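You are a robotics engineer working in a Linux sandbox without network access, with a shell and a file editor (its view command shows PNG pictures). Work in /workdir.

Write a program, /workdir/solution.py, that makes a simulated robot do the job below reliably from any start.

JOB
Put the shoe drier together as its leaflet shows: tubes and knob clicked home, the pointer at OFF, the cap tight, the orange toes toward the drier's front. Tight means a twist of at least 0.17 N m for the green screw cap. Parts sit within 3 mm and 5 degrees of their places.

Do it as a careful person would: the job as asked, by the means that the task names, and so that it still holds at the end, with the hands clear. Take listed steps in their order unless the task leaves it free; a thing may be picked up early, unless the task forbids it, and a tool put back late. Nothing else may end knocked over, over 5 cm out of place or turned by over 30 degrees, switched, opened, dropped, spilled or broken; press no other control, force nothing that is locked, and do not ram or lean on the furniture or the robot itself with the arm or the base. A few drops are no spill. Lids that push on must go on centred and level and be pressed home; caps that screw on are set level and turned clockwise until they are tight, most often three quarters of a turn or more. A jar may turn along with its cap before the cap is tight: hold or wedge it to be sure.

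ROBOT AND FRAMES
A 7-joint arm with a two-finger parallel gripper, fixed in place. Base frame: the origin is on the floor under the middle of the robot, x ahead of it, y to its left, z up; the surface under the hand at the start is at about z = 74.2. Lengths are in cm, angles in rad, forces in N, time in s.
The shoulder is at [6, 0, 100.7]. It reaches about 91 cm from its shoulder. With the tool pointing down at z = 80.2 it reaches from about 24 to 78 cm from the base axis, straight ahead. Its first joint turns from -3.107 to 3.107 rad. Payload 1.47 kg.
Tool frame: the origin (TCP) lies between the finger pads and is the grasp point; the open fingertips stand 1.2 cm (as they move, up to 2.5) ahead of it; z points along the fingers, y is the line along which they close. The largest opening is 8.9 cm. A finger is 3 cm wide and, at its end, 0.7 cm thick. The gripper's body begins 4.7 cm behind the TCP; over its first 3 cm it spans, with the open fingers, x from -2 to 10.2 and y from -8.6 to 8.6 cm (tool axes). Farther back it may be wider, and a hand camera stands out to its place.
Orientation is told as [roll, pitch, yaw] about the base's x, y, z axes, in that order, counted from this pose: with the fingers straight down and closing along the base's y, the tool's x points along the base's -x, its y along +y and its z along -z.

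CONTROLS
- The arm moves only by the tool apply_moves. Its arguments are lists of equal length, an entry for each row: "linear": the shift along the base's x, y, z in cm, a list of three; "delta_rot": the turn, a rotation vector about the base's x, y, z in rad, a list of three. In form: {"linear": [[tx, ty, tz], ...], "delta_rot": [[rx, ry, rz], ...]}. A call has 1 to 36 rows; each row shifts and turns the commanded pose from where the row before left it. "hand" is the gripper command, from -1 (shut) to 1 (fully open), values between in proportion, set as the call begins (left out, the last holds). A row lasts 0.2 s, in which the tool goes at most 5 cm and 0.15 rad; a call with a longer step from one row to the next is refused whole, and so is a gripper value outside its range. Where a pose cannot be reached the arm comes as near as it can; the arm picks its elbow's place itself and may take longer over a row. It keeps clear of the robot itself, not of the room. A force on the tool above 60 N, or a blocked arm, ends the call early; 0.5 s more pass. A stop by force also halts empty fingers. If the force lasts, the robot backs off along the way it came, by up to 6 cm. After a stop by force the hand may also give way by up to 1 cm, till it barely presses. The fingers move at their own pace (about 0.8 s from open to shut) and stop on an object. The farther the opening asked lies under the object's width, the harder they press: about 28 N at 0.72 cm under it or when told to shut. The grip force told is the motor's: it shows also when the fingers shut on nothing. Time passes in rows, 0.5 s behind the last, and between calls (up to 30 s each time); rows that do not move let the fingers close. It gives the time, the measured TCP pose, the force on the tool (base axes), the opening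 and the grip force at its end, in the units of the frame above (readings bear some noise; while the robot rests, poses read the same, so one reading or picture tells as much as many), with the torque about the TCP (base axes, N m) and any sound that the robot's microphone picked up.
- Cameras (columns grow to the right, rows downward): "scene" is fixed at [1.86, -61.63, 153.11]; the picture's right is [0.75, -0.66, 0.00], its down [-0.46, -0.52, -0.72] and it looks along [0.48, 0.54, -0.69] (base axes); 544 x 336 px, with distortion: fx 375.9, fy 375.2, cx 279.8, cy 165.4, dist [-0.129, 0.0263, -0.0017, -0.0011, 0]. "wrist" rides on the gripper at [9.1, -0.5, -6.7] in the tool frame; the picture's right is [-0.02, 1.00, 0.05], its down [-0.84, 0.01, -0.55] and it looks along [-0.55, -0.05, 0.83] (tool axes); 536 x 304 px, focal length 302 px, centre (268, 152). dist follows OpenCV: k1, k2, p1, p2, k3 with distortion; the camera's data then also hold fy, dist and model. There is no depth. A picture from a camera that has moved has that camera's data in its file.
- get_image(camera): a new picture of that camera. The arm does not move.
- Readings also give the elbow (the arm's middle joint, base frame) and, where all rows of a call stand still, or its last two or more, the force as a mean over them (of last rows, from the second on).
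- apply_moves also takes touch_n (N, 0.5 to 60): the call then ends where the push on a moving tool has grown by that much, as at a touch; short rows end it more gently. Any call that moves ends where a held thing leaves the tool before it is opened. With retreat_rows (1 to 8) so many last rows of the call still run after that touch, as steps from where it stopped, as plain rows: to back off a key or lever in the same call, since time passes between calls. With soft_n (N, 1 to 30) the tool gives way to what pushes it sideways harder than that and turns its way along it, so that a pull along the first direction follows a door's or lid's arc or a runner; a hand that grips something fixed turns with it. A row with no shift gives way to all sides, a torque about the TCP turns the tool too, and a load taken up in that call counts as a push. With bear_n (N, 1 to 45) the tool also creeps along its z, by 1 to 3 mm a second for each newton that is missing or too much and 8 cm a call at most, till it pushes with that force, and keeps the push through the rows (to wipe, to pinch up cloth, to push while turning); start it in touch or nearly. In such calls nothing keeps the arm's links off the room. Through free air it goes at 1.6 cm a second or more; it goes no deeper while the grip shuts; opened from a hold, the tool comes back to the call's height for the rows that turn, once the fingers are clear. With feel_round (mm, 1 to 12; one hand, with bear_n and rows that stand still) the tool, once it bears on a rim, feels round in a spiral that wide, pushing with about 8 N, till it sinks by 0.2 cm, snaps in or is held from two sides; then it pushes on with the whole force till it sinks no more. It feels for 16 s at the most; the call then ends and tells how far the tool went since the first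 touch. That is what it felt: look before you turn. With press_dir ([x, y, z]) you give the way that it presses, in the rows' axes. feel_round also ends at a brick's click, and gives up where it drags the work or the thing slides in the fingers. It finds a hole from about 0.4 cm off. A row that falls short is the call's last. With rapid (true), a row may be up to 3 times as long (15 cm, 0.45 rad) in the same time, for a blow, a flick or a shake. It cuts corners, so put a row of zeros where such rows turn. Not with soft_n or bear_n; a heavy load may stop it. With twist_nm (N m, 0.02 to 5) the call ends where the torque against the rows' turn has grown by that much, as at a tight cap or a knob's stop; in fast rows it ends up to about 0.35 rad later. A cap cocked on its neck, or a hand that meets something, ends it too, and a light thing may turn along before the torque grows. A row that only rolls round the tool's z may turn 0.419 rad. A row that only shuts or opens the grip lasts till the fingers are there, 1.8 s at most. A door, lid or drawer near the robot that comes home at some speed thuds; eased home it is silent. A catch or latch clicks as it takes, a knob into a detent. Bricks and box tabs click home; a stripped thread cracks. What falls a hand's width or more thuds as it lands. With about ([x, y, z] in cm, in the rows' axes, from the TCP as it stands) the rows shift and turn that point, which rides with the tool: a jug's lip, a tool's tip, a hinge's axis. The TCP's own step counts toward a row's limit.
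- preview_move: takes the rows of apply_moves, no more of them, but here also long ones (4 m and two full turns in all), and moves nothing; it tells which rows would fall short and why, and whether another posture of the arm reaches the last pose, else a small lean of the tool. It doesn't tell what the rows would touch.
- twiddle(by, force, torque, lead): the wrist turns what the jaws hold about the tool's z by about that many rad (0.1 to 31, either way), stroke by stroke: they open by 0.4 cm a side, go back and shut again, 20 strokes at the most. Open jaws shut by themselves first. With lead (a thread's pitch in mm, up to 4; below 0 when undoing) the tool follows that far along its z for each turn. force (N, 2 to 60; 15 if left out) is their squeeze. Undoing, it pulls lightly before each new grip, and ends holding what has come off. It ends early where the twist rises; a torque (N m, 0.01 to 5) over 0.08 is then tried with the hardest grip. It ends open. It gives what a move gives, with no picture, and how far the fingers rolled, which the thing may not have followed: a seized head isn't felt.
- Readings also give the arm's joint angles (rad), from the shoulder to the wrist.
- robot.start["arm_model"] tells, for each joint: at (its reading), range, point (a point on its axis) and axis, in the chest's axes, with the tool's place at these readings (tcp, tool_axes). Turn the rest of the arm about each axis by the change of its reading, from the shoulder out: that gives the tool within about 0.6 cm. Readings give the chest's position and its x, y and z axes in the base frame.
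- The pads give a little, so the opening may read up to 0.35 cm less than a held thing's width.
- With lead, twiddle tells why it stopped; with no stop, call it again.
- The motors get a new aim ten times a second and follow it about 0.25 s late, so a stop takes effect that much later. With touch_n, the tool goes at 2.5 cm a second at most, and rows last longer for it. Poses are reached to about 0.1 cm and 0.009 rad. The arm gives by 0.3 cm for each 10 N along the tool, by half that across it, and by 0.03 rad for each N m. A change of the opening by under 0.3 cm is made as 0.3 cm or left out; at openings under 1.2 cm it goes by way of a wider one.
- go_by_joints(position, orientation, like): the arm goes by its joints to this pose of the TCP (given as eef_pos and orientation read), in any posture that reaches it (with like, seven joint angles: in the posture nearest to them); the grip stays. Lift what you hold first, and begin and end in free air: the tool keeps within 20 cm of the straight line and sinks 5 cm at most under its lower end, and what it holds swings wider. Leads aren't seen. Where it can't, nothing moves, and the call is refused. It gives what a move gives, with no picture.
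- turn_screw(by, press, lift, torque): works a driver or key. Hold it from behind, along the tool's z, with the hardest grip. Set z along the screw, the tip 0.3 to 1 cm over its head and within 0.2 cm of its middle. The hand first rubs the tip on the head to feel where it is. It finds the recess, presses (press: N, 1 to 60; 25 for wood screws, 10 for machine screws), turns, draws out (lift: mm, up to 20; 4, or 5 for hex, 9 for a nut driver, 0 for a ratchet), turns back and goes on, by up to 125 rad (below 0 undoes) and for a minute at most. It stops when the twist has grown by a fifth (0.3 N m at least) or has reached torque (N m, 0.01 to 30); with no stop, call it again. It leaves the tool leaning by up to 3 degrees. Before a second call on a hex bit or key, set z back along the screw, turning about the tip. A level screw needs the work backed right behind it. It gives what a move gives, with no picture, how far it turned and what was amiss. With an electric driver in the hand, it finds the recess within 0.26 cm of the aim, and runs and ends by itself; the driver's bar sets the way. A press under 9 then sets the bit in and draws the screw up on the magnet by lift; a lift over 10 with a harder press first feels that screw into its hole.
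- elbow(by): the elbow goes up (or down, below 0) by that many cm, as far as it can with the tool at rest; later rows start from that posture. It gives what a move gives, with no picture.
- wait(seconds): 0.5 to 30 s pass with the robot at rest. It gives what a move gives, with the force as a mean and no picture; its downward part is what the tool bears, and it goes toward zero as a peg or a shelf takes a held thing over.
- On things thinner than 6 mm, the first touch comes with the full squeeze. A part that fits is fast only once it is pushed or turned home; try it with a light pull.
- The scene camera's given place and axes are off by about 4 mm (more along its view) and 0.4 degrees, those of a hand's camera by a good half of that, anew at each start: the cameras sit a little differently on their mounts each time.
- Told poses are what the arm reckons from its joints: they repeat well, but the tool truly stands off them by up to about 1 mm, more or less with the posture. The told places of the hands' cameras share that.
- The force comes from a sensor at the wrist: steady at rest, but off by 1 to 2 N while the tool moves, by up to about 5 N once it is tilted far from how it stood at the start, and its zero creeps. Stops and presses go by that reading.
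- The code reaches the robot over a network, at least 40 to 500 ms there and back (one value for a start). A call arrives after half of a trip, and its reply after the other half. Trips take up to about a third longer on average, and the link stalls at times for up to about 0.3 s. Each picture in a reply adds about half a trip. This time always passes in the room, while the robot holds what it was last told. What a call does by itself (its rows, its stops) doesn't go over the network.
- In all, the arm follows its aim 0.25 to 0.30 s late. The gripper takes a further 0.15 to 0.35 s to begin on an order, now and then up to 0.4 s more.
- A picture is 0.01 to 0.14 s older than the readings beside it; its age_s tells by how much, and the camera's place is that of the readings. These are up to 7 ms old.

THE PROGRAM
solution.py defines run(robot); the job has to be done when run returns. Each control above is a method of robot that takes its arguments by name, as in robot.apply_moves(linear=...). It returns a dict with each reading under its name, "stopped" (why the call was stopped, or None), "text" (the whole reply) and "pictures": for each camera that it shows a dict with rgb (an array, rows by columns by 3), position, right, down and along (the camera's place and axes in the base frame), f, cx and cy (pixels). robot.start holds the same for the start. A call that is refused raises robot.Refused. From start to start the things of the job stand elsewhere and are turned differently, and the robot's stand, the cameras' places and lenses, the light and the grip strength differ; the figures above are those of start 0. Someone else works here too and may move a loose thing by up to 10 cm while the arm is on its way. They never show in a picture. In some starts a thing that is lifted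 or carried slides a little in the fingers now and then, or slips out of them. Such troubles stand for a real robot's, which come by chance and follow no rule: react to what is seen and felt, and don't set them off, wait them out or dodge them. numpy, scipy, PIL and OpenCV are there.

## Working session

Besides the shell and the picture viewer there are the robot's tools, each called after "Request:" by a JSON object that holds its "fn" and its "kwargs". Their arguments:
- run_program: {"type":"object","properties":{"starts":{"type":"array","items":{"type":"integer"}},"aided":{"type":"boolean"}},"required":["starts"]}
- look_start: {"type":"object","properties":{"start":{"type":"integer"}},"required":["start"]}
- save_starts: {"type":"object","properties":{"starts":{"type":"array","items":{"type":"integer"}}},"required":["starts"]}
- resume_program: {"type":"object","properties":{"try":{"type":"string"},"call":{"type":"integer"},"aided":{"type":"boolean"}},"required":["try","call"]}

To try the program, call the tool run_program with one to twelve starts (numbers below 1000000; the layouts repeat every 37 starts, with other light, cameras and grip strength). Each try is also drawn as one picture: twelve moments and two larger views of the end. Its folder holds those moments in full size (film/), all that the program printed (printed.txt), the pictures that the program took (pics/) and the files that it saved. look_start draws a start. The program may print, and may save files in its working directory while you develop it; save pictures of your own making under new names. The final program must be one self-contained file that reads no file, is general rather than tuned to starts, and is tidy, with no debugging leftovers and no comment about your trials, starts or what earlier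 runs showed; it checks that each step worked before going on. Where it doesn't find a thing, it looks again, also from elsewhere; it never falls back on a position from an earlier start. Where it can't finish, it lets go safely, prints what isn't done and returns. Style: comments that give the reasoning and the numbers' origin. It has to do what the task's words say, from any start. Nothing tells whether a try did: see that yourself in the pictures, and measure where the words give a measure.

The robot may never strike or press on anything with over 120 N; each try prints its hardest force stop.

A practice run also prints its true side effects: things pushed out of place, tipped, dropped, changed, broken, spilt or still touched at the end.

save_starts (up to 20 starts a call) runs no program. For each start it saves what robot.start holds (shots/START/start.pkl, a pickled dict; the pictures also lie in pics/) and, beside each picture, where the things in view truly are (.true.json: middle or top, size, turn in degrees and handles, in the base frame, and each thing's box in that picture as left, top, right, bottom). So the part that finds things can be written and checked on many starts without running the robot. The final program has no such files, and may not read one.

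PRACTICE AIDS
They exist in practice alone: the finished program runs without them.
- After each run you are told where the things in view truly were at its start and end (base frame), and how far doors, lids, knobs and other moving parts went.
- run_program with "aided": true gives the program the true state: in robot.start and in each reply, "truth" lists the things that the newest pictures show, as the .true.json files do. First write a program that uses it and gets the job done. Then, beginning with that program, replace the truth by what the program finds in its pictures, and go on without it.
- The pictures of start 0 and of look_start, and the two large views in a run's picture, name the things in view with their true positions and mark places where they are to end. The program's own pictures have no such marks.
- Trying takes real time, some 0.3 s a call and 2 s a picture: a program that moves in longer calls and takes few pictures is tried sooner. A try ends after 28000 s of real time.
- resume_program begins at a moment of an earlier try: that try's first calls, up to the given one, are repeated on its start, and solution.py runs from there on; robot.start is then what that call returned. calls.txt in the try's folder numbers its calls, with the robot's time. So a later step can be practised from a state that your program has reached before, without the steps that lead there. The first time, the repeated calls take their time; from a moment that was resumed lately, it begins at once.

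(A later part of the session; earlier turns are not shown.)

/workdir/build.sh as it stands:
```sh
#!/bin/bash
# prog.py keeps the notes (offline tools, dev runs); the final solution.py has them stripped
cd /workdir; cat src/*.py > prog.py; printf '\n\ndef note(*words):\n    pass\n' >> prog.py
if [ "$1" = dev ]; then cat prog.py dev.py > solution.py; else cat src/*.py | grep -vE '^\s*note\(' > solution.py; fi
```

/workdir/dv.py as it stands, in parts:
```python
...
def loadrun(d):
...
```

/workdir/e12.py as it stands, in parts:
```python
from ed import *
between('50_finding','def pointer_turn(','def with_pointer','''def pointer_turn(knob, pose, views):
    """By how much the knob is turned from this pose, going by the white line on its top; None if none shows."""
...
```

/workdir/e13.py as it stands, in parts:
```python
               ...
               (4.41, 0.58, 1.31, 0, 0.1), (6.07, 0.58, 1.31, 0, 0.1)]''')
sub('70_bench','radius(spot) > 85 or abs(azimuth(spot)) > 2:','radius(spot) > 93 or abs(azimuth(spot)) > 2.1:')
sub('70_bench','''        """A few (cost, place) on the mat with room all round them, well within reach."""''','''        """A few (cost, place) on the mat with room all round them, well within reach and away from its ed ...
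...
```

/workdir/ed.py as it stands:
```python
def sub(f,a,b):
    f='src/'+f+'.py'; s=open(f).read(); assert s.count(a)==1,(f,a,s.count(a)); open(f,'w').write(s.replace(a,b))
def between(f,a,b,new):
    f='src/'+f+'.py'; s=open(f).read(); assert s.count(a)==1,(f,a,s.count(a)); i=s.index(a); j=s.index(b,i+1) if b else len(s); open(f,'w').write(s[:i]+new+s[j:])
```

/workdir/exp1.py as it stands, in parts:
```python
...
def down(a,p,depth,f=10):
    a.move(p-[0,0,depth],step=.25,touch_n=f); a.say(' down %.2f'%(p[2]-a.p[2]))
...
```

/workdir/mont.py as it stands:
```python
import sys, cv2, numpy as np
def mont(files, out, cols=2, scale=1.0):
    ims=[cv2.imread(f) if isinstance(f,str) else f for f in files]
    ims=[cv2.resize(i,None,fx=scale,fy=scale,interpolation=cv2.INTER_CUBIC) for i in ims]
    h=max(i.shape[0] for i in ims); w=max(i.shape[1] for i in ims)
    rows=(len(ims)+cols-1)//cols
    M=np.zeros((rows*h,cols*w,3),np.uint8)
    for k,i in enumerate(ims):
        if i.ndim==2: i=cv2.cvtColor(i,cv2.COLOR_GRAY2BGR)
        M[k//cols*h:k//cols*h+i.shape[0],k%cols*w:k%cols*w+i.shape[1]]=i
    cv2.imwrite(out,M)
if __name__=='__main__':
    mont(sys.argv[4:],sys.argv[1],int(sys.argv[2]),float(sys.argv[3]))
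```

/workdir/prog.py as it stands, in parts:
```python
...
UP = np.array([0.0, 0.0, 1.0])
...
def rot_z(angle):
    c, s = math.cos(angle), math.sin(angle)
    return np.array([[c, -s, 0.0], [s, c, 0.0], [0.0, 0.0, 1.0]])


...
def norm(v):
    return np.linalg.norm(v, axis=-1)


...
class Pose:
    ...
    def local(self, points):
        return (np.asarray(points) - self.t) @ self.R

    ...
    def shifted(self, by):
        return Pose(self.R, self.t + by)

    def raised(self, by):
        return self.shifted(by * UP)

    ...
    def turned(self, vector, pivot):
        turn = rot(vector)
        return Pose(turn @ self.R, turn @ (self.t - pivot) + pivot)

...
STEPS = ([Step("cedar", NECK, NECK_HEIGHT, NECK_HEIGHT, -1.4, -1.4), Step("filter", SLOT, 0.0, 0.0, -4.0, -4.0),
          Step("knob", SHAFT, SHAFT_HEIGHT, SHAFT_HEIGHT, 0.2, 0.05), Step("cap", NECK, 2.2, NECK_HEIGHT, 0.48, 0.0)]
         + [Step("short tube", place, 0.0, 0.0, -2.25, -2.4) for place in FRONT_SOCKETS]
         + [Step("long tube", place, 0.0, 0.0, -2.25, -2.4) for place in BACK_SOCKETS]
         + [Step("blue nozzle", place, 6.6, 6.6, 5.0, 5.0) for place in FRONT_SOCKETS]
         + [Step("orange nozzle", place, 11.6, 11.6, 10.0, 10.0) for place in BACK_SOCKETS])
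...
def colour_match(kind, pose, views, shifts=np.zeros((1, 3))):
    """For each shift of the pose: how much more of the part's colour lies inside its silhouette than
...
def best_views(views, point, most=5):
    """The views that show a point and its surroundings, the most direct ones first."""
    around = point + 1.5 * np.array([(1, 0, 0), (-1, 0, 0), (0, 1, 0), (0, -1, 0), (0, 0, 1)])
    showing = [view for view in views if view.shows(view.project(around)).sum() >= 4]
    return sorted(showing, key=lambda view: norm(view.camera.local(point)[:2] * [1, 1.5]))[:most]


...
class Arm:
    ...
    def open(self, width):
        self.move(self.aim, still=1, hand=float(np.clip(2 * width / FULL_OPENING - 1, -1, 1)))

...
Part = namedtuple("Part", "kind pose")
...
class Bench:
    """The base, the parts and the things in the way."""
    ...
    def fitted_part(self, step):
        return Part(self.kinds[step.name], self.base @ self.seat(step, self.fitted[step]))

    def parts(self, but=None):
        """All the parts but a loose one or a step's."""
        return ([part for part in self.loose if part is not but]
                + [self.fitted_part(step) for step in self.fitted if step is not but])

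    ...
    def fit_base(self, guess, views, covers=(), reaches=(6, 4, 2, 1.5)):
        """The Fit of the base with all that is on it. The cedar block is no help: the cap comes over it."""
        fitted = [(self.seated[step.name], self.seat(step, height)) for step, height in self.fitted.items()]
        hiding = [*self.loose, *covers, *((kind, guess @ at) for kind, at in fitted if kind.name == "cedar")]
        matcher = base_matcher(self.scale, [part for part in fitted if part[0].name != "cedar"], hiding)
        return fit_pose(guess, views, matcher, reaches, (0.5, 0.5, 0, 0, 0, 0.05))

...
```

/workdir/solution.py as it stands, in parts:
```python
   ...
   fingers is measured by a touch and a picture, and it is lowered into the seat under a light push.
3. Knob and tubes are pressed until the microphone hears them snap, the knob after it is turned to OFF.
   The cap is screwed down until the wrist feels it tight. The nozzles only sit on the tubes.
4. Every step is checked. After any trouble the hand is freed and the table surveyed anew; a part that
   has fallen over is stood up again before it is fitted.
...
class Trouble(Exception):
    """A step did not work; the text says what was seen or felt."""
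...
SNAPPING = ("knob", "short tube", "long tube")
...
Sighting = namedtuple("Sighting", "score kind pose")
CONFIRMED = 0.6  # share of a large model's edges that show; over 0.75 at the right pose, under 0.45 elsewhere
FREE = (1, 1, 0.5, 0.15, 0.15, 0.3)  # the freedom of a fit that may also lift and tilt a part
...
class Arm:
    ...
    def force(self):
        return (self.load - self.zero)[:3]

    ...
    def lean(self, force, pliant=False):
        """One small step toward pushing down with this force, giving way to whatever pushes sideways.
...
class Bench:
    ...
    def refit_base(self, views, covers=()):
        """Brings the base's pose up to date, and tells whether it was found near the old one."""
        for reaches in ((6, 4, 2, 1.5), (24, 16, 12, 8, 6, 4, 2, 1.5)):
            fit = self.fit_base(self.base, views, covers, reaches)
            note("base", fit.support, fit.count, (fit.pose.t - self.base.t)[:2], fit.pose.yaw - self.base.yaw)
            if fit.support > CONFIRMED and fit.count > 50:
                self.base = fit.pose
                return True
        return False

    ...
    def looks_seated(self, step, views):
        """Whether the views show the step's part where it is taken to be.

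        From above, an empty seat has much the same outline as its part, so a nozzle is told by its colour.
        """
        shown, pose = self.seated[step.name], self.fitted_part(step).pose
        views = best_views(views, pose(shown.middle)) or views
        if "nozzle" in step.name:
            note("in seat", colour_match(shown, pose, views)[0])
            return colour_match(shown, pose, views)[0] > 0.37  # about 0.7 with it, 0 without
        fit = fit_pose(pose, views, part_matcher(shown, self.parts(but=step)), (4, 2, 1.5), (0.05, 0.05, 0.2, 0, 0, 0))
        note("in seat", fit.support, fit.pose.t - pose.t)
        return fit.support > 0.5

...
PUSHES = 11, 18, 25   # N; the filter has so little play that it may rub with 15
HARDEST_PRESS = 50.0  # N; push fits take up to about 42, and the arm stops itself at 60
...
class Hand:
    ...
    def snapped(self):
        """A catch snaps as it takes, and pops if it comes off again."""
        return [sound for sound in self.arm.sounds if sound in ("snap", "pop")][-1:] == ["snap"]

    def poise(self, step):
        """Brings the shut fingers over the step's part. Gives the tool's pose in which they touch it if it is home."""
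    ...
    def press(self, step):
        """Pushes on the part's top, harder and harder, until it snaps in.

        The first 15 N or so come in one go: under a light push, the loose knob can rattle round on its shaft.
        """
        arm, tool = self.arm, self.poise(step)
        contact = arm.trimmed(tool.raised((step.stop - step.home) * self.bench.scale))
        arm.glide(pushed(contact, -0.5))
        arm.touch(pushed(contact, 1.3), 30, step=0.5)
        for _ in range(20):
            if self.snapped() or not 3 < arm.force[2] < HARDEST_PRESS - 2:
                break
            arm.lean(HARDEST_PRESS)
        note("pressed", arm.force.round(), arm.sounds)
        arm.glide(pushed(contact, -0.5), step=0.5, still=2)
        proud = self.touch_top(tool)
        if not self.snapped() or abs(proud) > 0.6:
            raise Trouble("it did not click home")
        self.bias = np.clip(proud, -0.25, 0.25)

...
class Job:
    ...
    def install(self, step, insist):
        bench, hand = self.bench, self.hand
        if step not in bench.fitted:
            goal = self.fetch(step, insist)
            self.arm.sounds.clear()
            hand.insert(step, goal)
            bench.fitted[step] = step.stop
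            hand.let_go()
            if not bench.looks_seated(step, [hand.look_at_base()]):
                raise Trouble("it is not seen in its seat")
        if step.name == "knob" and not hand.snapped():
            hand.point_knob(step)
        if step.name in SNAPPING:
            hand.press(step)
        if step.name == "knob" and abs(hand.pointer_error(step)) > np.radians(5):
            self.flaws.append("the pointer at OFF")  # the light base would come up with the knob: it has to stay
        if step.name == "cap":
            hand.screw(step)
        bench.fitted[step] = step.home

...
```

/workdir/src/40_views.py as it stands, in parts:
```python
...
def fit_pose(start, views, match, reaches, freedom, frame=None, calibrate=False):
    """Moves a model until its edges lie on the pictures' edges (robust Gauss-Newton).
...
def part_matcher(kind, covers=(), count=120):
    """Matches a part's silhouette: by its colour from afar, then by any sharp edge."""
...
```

View /workdir/v/a.png

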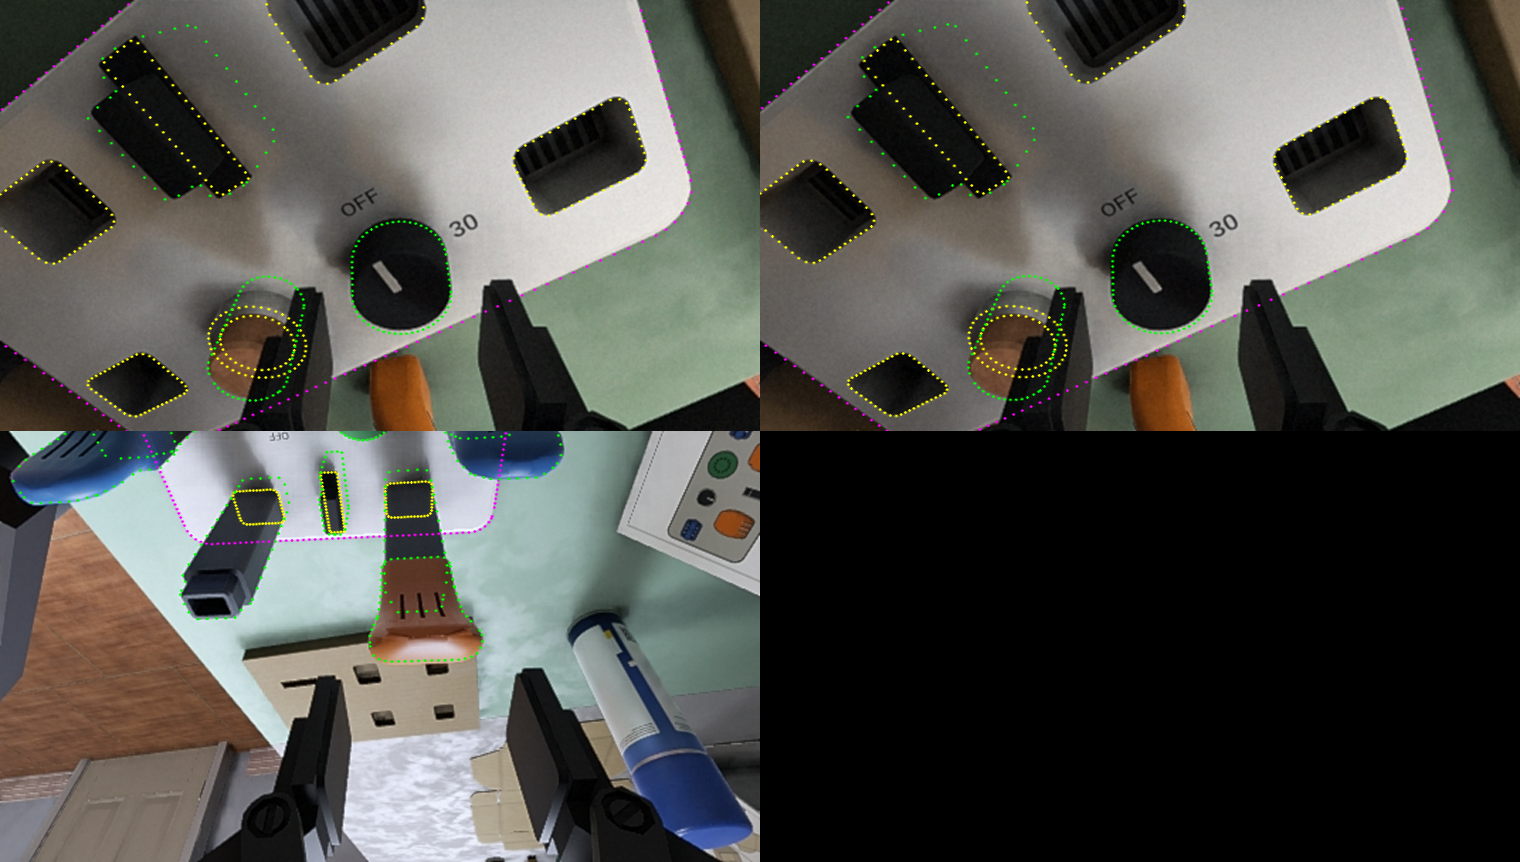

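```bash
cd /workdir && cat > t68.py <<'E'
from dv import *
import re
from multiprocessing import Pool
def bench(r):
    b=Bench(r.base,r.k)
    for s in STEPS:
        for k,p in r.parts:
            l=r.base.local(p.t)
            if k.name==s.name and norm(l[:2]-np.array(s.place)*r.k)<0.5: b.fitted[s]=l[2]/r.k
    return b
def one(d):
    R=loadrun(d); T=open(f'runs/{d}/trace.txt').read(); rng=np.random.default_rng(len(T)); W=[]; N=[]
    I=[int(i) for i in re.findall(r'look\[(\d+)\]\n# base',T)]
    for i in rng.choice(I,12):
        r=R[i]; b=bench(r); g=r.base.turned(rng.normal(0,.1)*UP,r.base.t).shifted(rng.uniform(.5,8)*rot_z(rng.uniform(0,7))[:,0])
        for re_ in ((6, 4, 2, 1.5), (24, 16, 12, 8, 6, 4, 2, 1.5)):
            try: f=b.fit_base(g,[r.v],[Part(r.held.kind,r.v.tool@r.held.pose)] if r.held else [],re_)
            except Exception: continue
            if norm(f.pose.t-r.base.t)>.3 and f.count>50: W.append((f.support,len(re_),norm(f.pose.t-r.base.t)))
    def noz(b,s,V):
        sh,pose=b.seated[s.name],b.fitted_part(s).pose; V=best_views(V,pose(sh.middle)) or V; o=[len(V)>1]
        for p in (pose,pose.raised(-1.5),pose.raised(-.6)):
            f=fit_pose(p,V,part_matcher(sh,b.parts(but=s)),(4,2,1.5),(0.05,0.05,0.2,0,0,0)); o+=[colour_match(sh,p,V)[0],f.support,(f.pose.t-p.t)[2]]
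        return o
    for i in map(int,re.findall(r'look\[(\d+)\]\n# base.*\n# in seat \S+\n(?!# in seat)',T)):
        r=R[i]; b=bench(r); s=list(b.fitted)[-1]
        if r.v.tool.t[2]<108: N.append(noz(b,s,[r.v]))
    b=bench(R[-1]); N+=[noz(b,s,[x.v for x in R[-4:]]) for s in b.fitted if 'nozzle' in s.name]
    return W,N
if __name__=='__main__':
    D=[d[5:] for p in sys.argv[1:] for d in sorted(glob.glob('runs/%s*'%p))]
    with Pool(2) as p: O=p.map(one,D,1)
    W=np.array(sum((o[0] for o in O),[])); N=np.array(sum((o[1] for o in O),[]),float)
    print(len(W),W[np.argsort(-W[:,0])[:8]].round(2).tolist())
    for m in (0,1): print(m,(N[:,0]==m).sum()); print(np.percentile(N[N[:,0]==m,1:],[0,2,10,50,90,98,100],axis=0).round(2))
E
time python3 t68.py 019 022 028 031
```

```text
558 [[0.67, 4.0, 0.61], [0.66, 8.0, 2.82], [0.62, 8.0, 2.86], [0.61, 8.0, 3.59], [0.6, 4.0, 2.16], [0.6, 8.0, 1.05], [0.59, 8.0, 1.47], [0.58, 8.0, 2.16]]
0 188
[[ 0.41  0.62 -0.12  0.14  0.14 -0.14  0.31  0.42  0.  ]
 [ 0.67  0.79 -0.08  0.27  0.25  0.04  0.44  0.54  0.2 ]
 [ 0.78  0.83 -0.02  0.39  0.36  0.15  0.56  0.7   0.3 ]
 [ 0.86  0.94  0.08  0.51  0.49  0.34  0.7   0.9   0.47]
 [ 0.91  0.99  0.15  0.62  0.65  0.61  0.79  0.96  0.64]
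 [ 0.92  1.    0.19  0.66  0.8   1.07  0.81  0.99  0.7 ]
 [ 0.95  1.    0.22  0.68  0.89  1.42  0.84  1.    0.76]]
1 188
[[ 0.49  0.89 -0.3   0.32  0.41  0.19  0.44  0.88  0.18]
 [ 0.58  0.92 -0.18  0.4   0.46  0.39  0.55  0.9   0.32]
 [ 0.65  0.95 -0.05  0.44  0.56  0.56  0.6   0.94  0.46]
 [ 0.83  0.98  0.01  0.49  0.74  0.89  0.72  0.98  0.54]
 [ 0.9   0.99  0.07  0.57  0.9   1.18  0.78  0.99  0.61]
 [ 0.91  1.    0.11  0.62  0.96  1.27  0.82  1.    0.64]
 [ 0.92  1.    0.13  0.69  0.97  1.42  0.85  1.    0.68]]
real	0m57.691s
user	1m46.197s
sys	0m4.333s
```

```bash
cd /workdir && cat > e.py <<'E'
from ed import *
sub('70_bench','''> 0.37  # about 0.7 with it, 0 without''','''> 0.25  # 0.8 with it, half that in glare, and 0 without''')
sub('70_bench','''            if fit.support > CONFIRMED and fit.count > 50:
''','''            moved = norm(fit.pose.t - self.base.t) > 0.3  # a move needs more proof than that it has stayed
            if fit.support > CONFIRMED + (0.08 if moved else -0.1) and fit.count > 50:
''')
sub('50_finding','over 0.75 at the right pose, under 0.45 elsewhere','mostly 0.9 at the right pose, and 0.3 elsewhere')
sub('88_hand','''        """Pushes on the part's top, harder and harder, until it snaps in.

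        The first''','''        """Pushes on the part's top, harder and harder, until it snaps in. The filter has no catch, but may stick.

        The first''')
sub('88_hand','''        arm, tool = self.arm, self.poise(step)
        contact =''','''        arm, tool, catch = self.arm, self.poise(step), step.name in SNAPPING
        hardest = HARDEST_PRESS if catch else PUSHES[-1]
        contact =''')
sub('88_hand','''arm.force[2] < HARDEST_PRESS - 2:
                break
            arm.lean(HARDEST_PRESS)''','''arm.force[2] < hardest - 2:
                break
            arm.lean(hardest)''')
sub('88_hand','''        if not self.snapped() or abs(proud) > 0.6:
            raise Trouble("it did not click home")''','''        if catch and not self.snapped() or abs(proud) > 0.6:
            raise Trouble("it did not go home")''')
sub('90_job','''        if step.name in SNAPPING:
''','''        if step.name in (*SNAPPING, "filter"):
''')
sub('00_head','''3. Knob and tubes are pressed until the microphone hears them snap, the knob after it is turned to OFF.
   The cap is screwed down until the wrist feels it tight. The nozzles only sit on the tubes.
''','''3. The filter is pressed down. Knob and tubes are pressed until the microphone hears them snap, the knob after
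   it is turned to OFF. The cap is screwed down until the wrist feels it tight. The nozzles only sit on the tubes.
''')
E
python3 e.py; ./build.sh; awk 'length>120{print FILENAME": "FNR}' solution.py; ./build.sh dev; grep -hE "^# base" runs/0{19,22,28,31}*/trace.txt | python3 -c "
import sys,re,numpy as np
A=[]
for l in sys.stdin:
    n=[float(x) for x in re.findall(r'-?\d+\.?\d*(?:e-?\d+)?',l)]
    A.append((n[0],n[1],np.hypot(n[2],n[3])))
A=np.array(A); print(len(A)); m=A[:,2]>.3; print(m.sum(),np.sort(A[m,0])[:10],np.sort(A[~m,0])[:10])"; awk '/# PLAN filter/,/# PLAN knob/' runs/031_start162/trace.txt | grep -E "^#" | cut -c1-150 | grep -v "# base" | head -30
```

```text
2480
0 [] [0.648 0.682 0.695 0.701 0.708 0.712 0.728 0.734 0.736 0.737]
# PLAN filter True 1.336 0.000 0.000
# refit filter 0.837 [0.047 0.03  0.   ]
# grip 0.072
# TROUBLE the part slipped out of the fingers
# in seat 0.719 [ 0.011  0.001 -0.089]
# top -inf
# scores [0.92  0.898 0.921 0.919 0.93  0.923 0.949 0.931 0.662 0.797 0.918]
# stock [('long tube', [37.0, -31.3, 75.0], 0.0), ('long tube', [37.3, -20.6, 75.1], 0.0), ('short tube', [38.2, 25.8, 75.0], 0.0), ('short tube', [38
# inspect [np.float64(0.6074583942741518)] 4 (array([57.8  , 15.102, 74.796]), array([-0.004,  0.906,  0.423])) [57.782 14.822 74.555] [-0.001  0.888 
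# PLAN filter False 5.714 2.348 45.000
# refit filter 0.553 [-0.029 -0.13   0.   ]
# grip 0.211
# inspect [np.float64(0.86289912212824)] 4 (array([37.635, 49.968, 74.122]), array([ 0., -0.,  1.])) [37.518 50.017 74.203] [0. 0. 1.]
# PLAN filter True 1.349 0.000 0.000
# refit filter 0.959 [-0.043 -0.023  0.   ]
# grip 0.042
# touch 0.203
# held [0.9   0.556] [-0.191  0.048] -0.015
# sink -4.274 [0.159 0.039] 11
# sink -4.164 [-0.113 -0.006] 11
# sink 0.026 [-0.169  0.04 ] 11
# in seat 1.000 [0.031 0.005 0.006]
# PLAN knob True 1.874 0.000 0.000
```

```bash
cd /workdir && cat build.sh && ./build.sh dev && python3 -m py_compile solution.py && wc -l solution.py && ls
```

```text
#!/bin/bash
# prog.py keeps the notes (offline tools, dev runs); the final solution.py has them stripped
cd /workdir; cat src/*.py > prog.py; printf '\n\ndef note(*words):\n    pass\n' >> prog.py
if [ "$1" = dev ]; then cat prog.py dev.py > solution.py; else cat src/*.py | grep -vE '^\s*note\(' > solution.py; fi
2339 solution.py
__pycache__
b1.py
b2.py
ba.py
base9.pkl
build.sh
dev.py
dev_lay.py
dev_mv.py
dev_up.py
dv.py
e.py
e1.py
e10.py
e11.py
e12.py
e13.py
e14.py
e15.py
e2.py
e3.py
e4.py
e5.py
e6.py
e7.py
e8.py
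e9.py
e_.py
ed.py
exp1.py
kin0.py
lay.py
lf.py
lf2.py
lib0.py
mont.py
nt.sh
pics
pk.py
prog.py
prog_old.py
runs
sh1.py
shots
shp.py
solution.py
src
st.py
start0
survey_collect.py
t1.py
t10.py
t11.py
t12.py
t13.py
t14.py
t15.py
t16.py
t17.py
t18.py
t19.py
t2.py
t20.py
t21.py
t22.py
t23.py
t24.py
t25.py
t26.py
t27.py
t28.py
t29.py
t3.py
t30.py
t31.py
t32.py
t33.py
t34.py
t35.py
t36.py
t37.py
t38.py
t39.py
t4.py
t40.py
t41.py
t42.py
t43.py
t44.py
t45.py
t46.py
t47.py
t48.py
t49.py
t5.py
t50.py
t51.py
t52.py
t53.py
t6.py
t60.py
t61.py
t62.py
t63.py
t64.py
t65.py
t66.py
t67.py
t68.py
t7.py
t8.py
t9.py
tab.py
tr.sh
v
x1.py
x2.py
x3.py
x4.py
```

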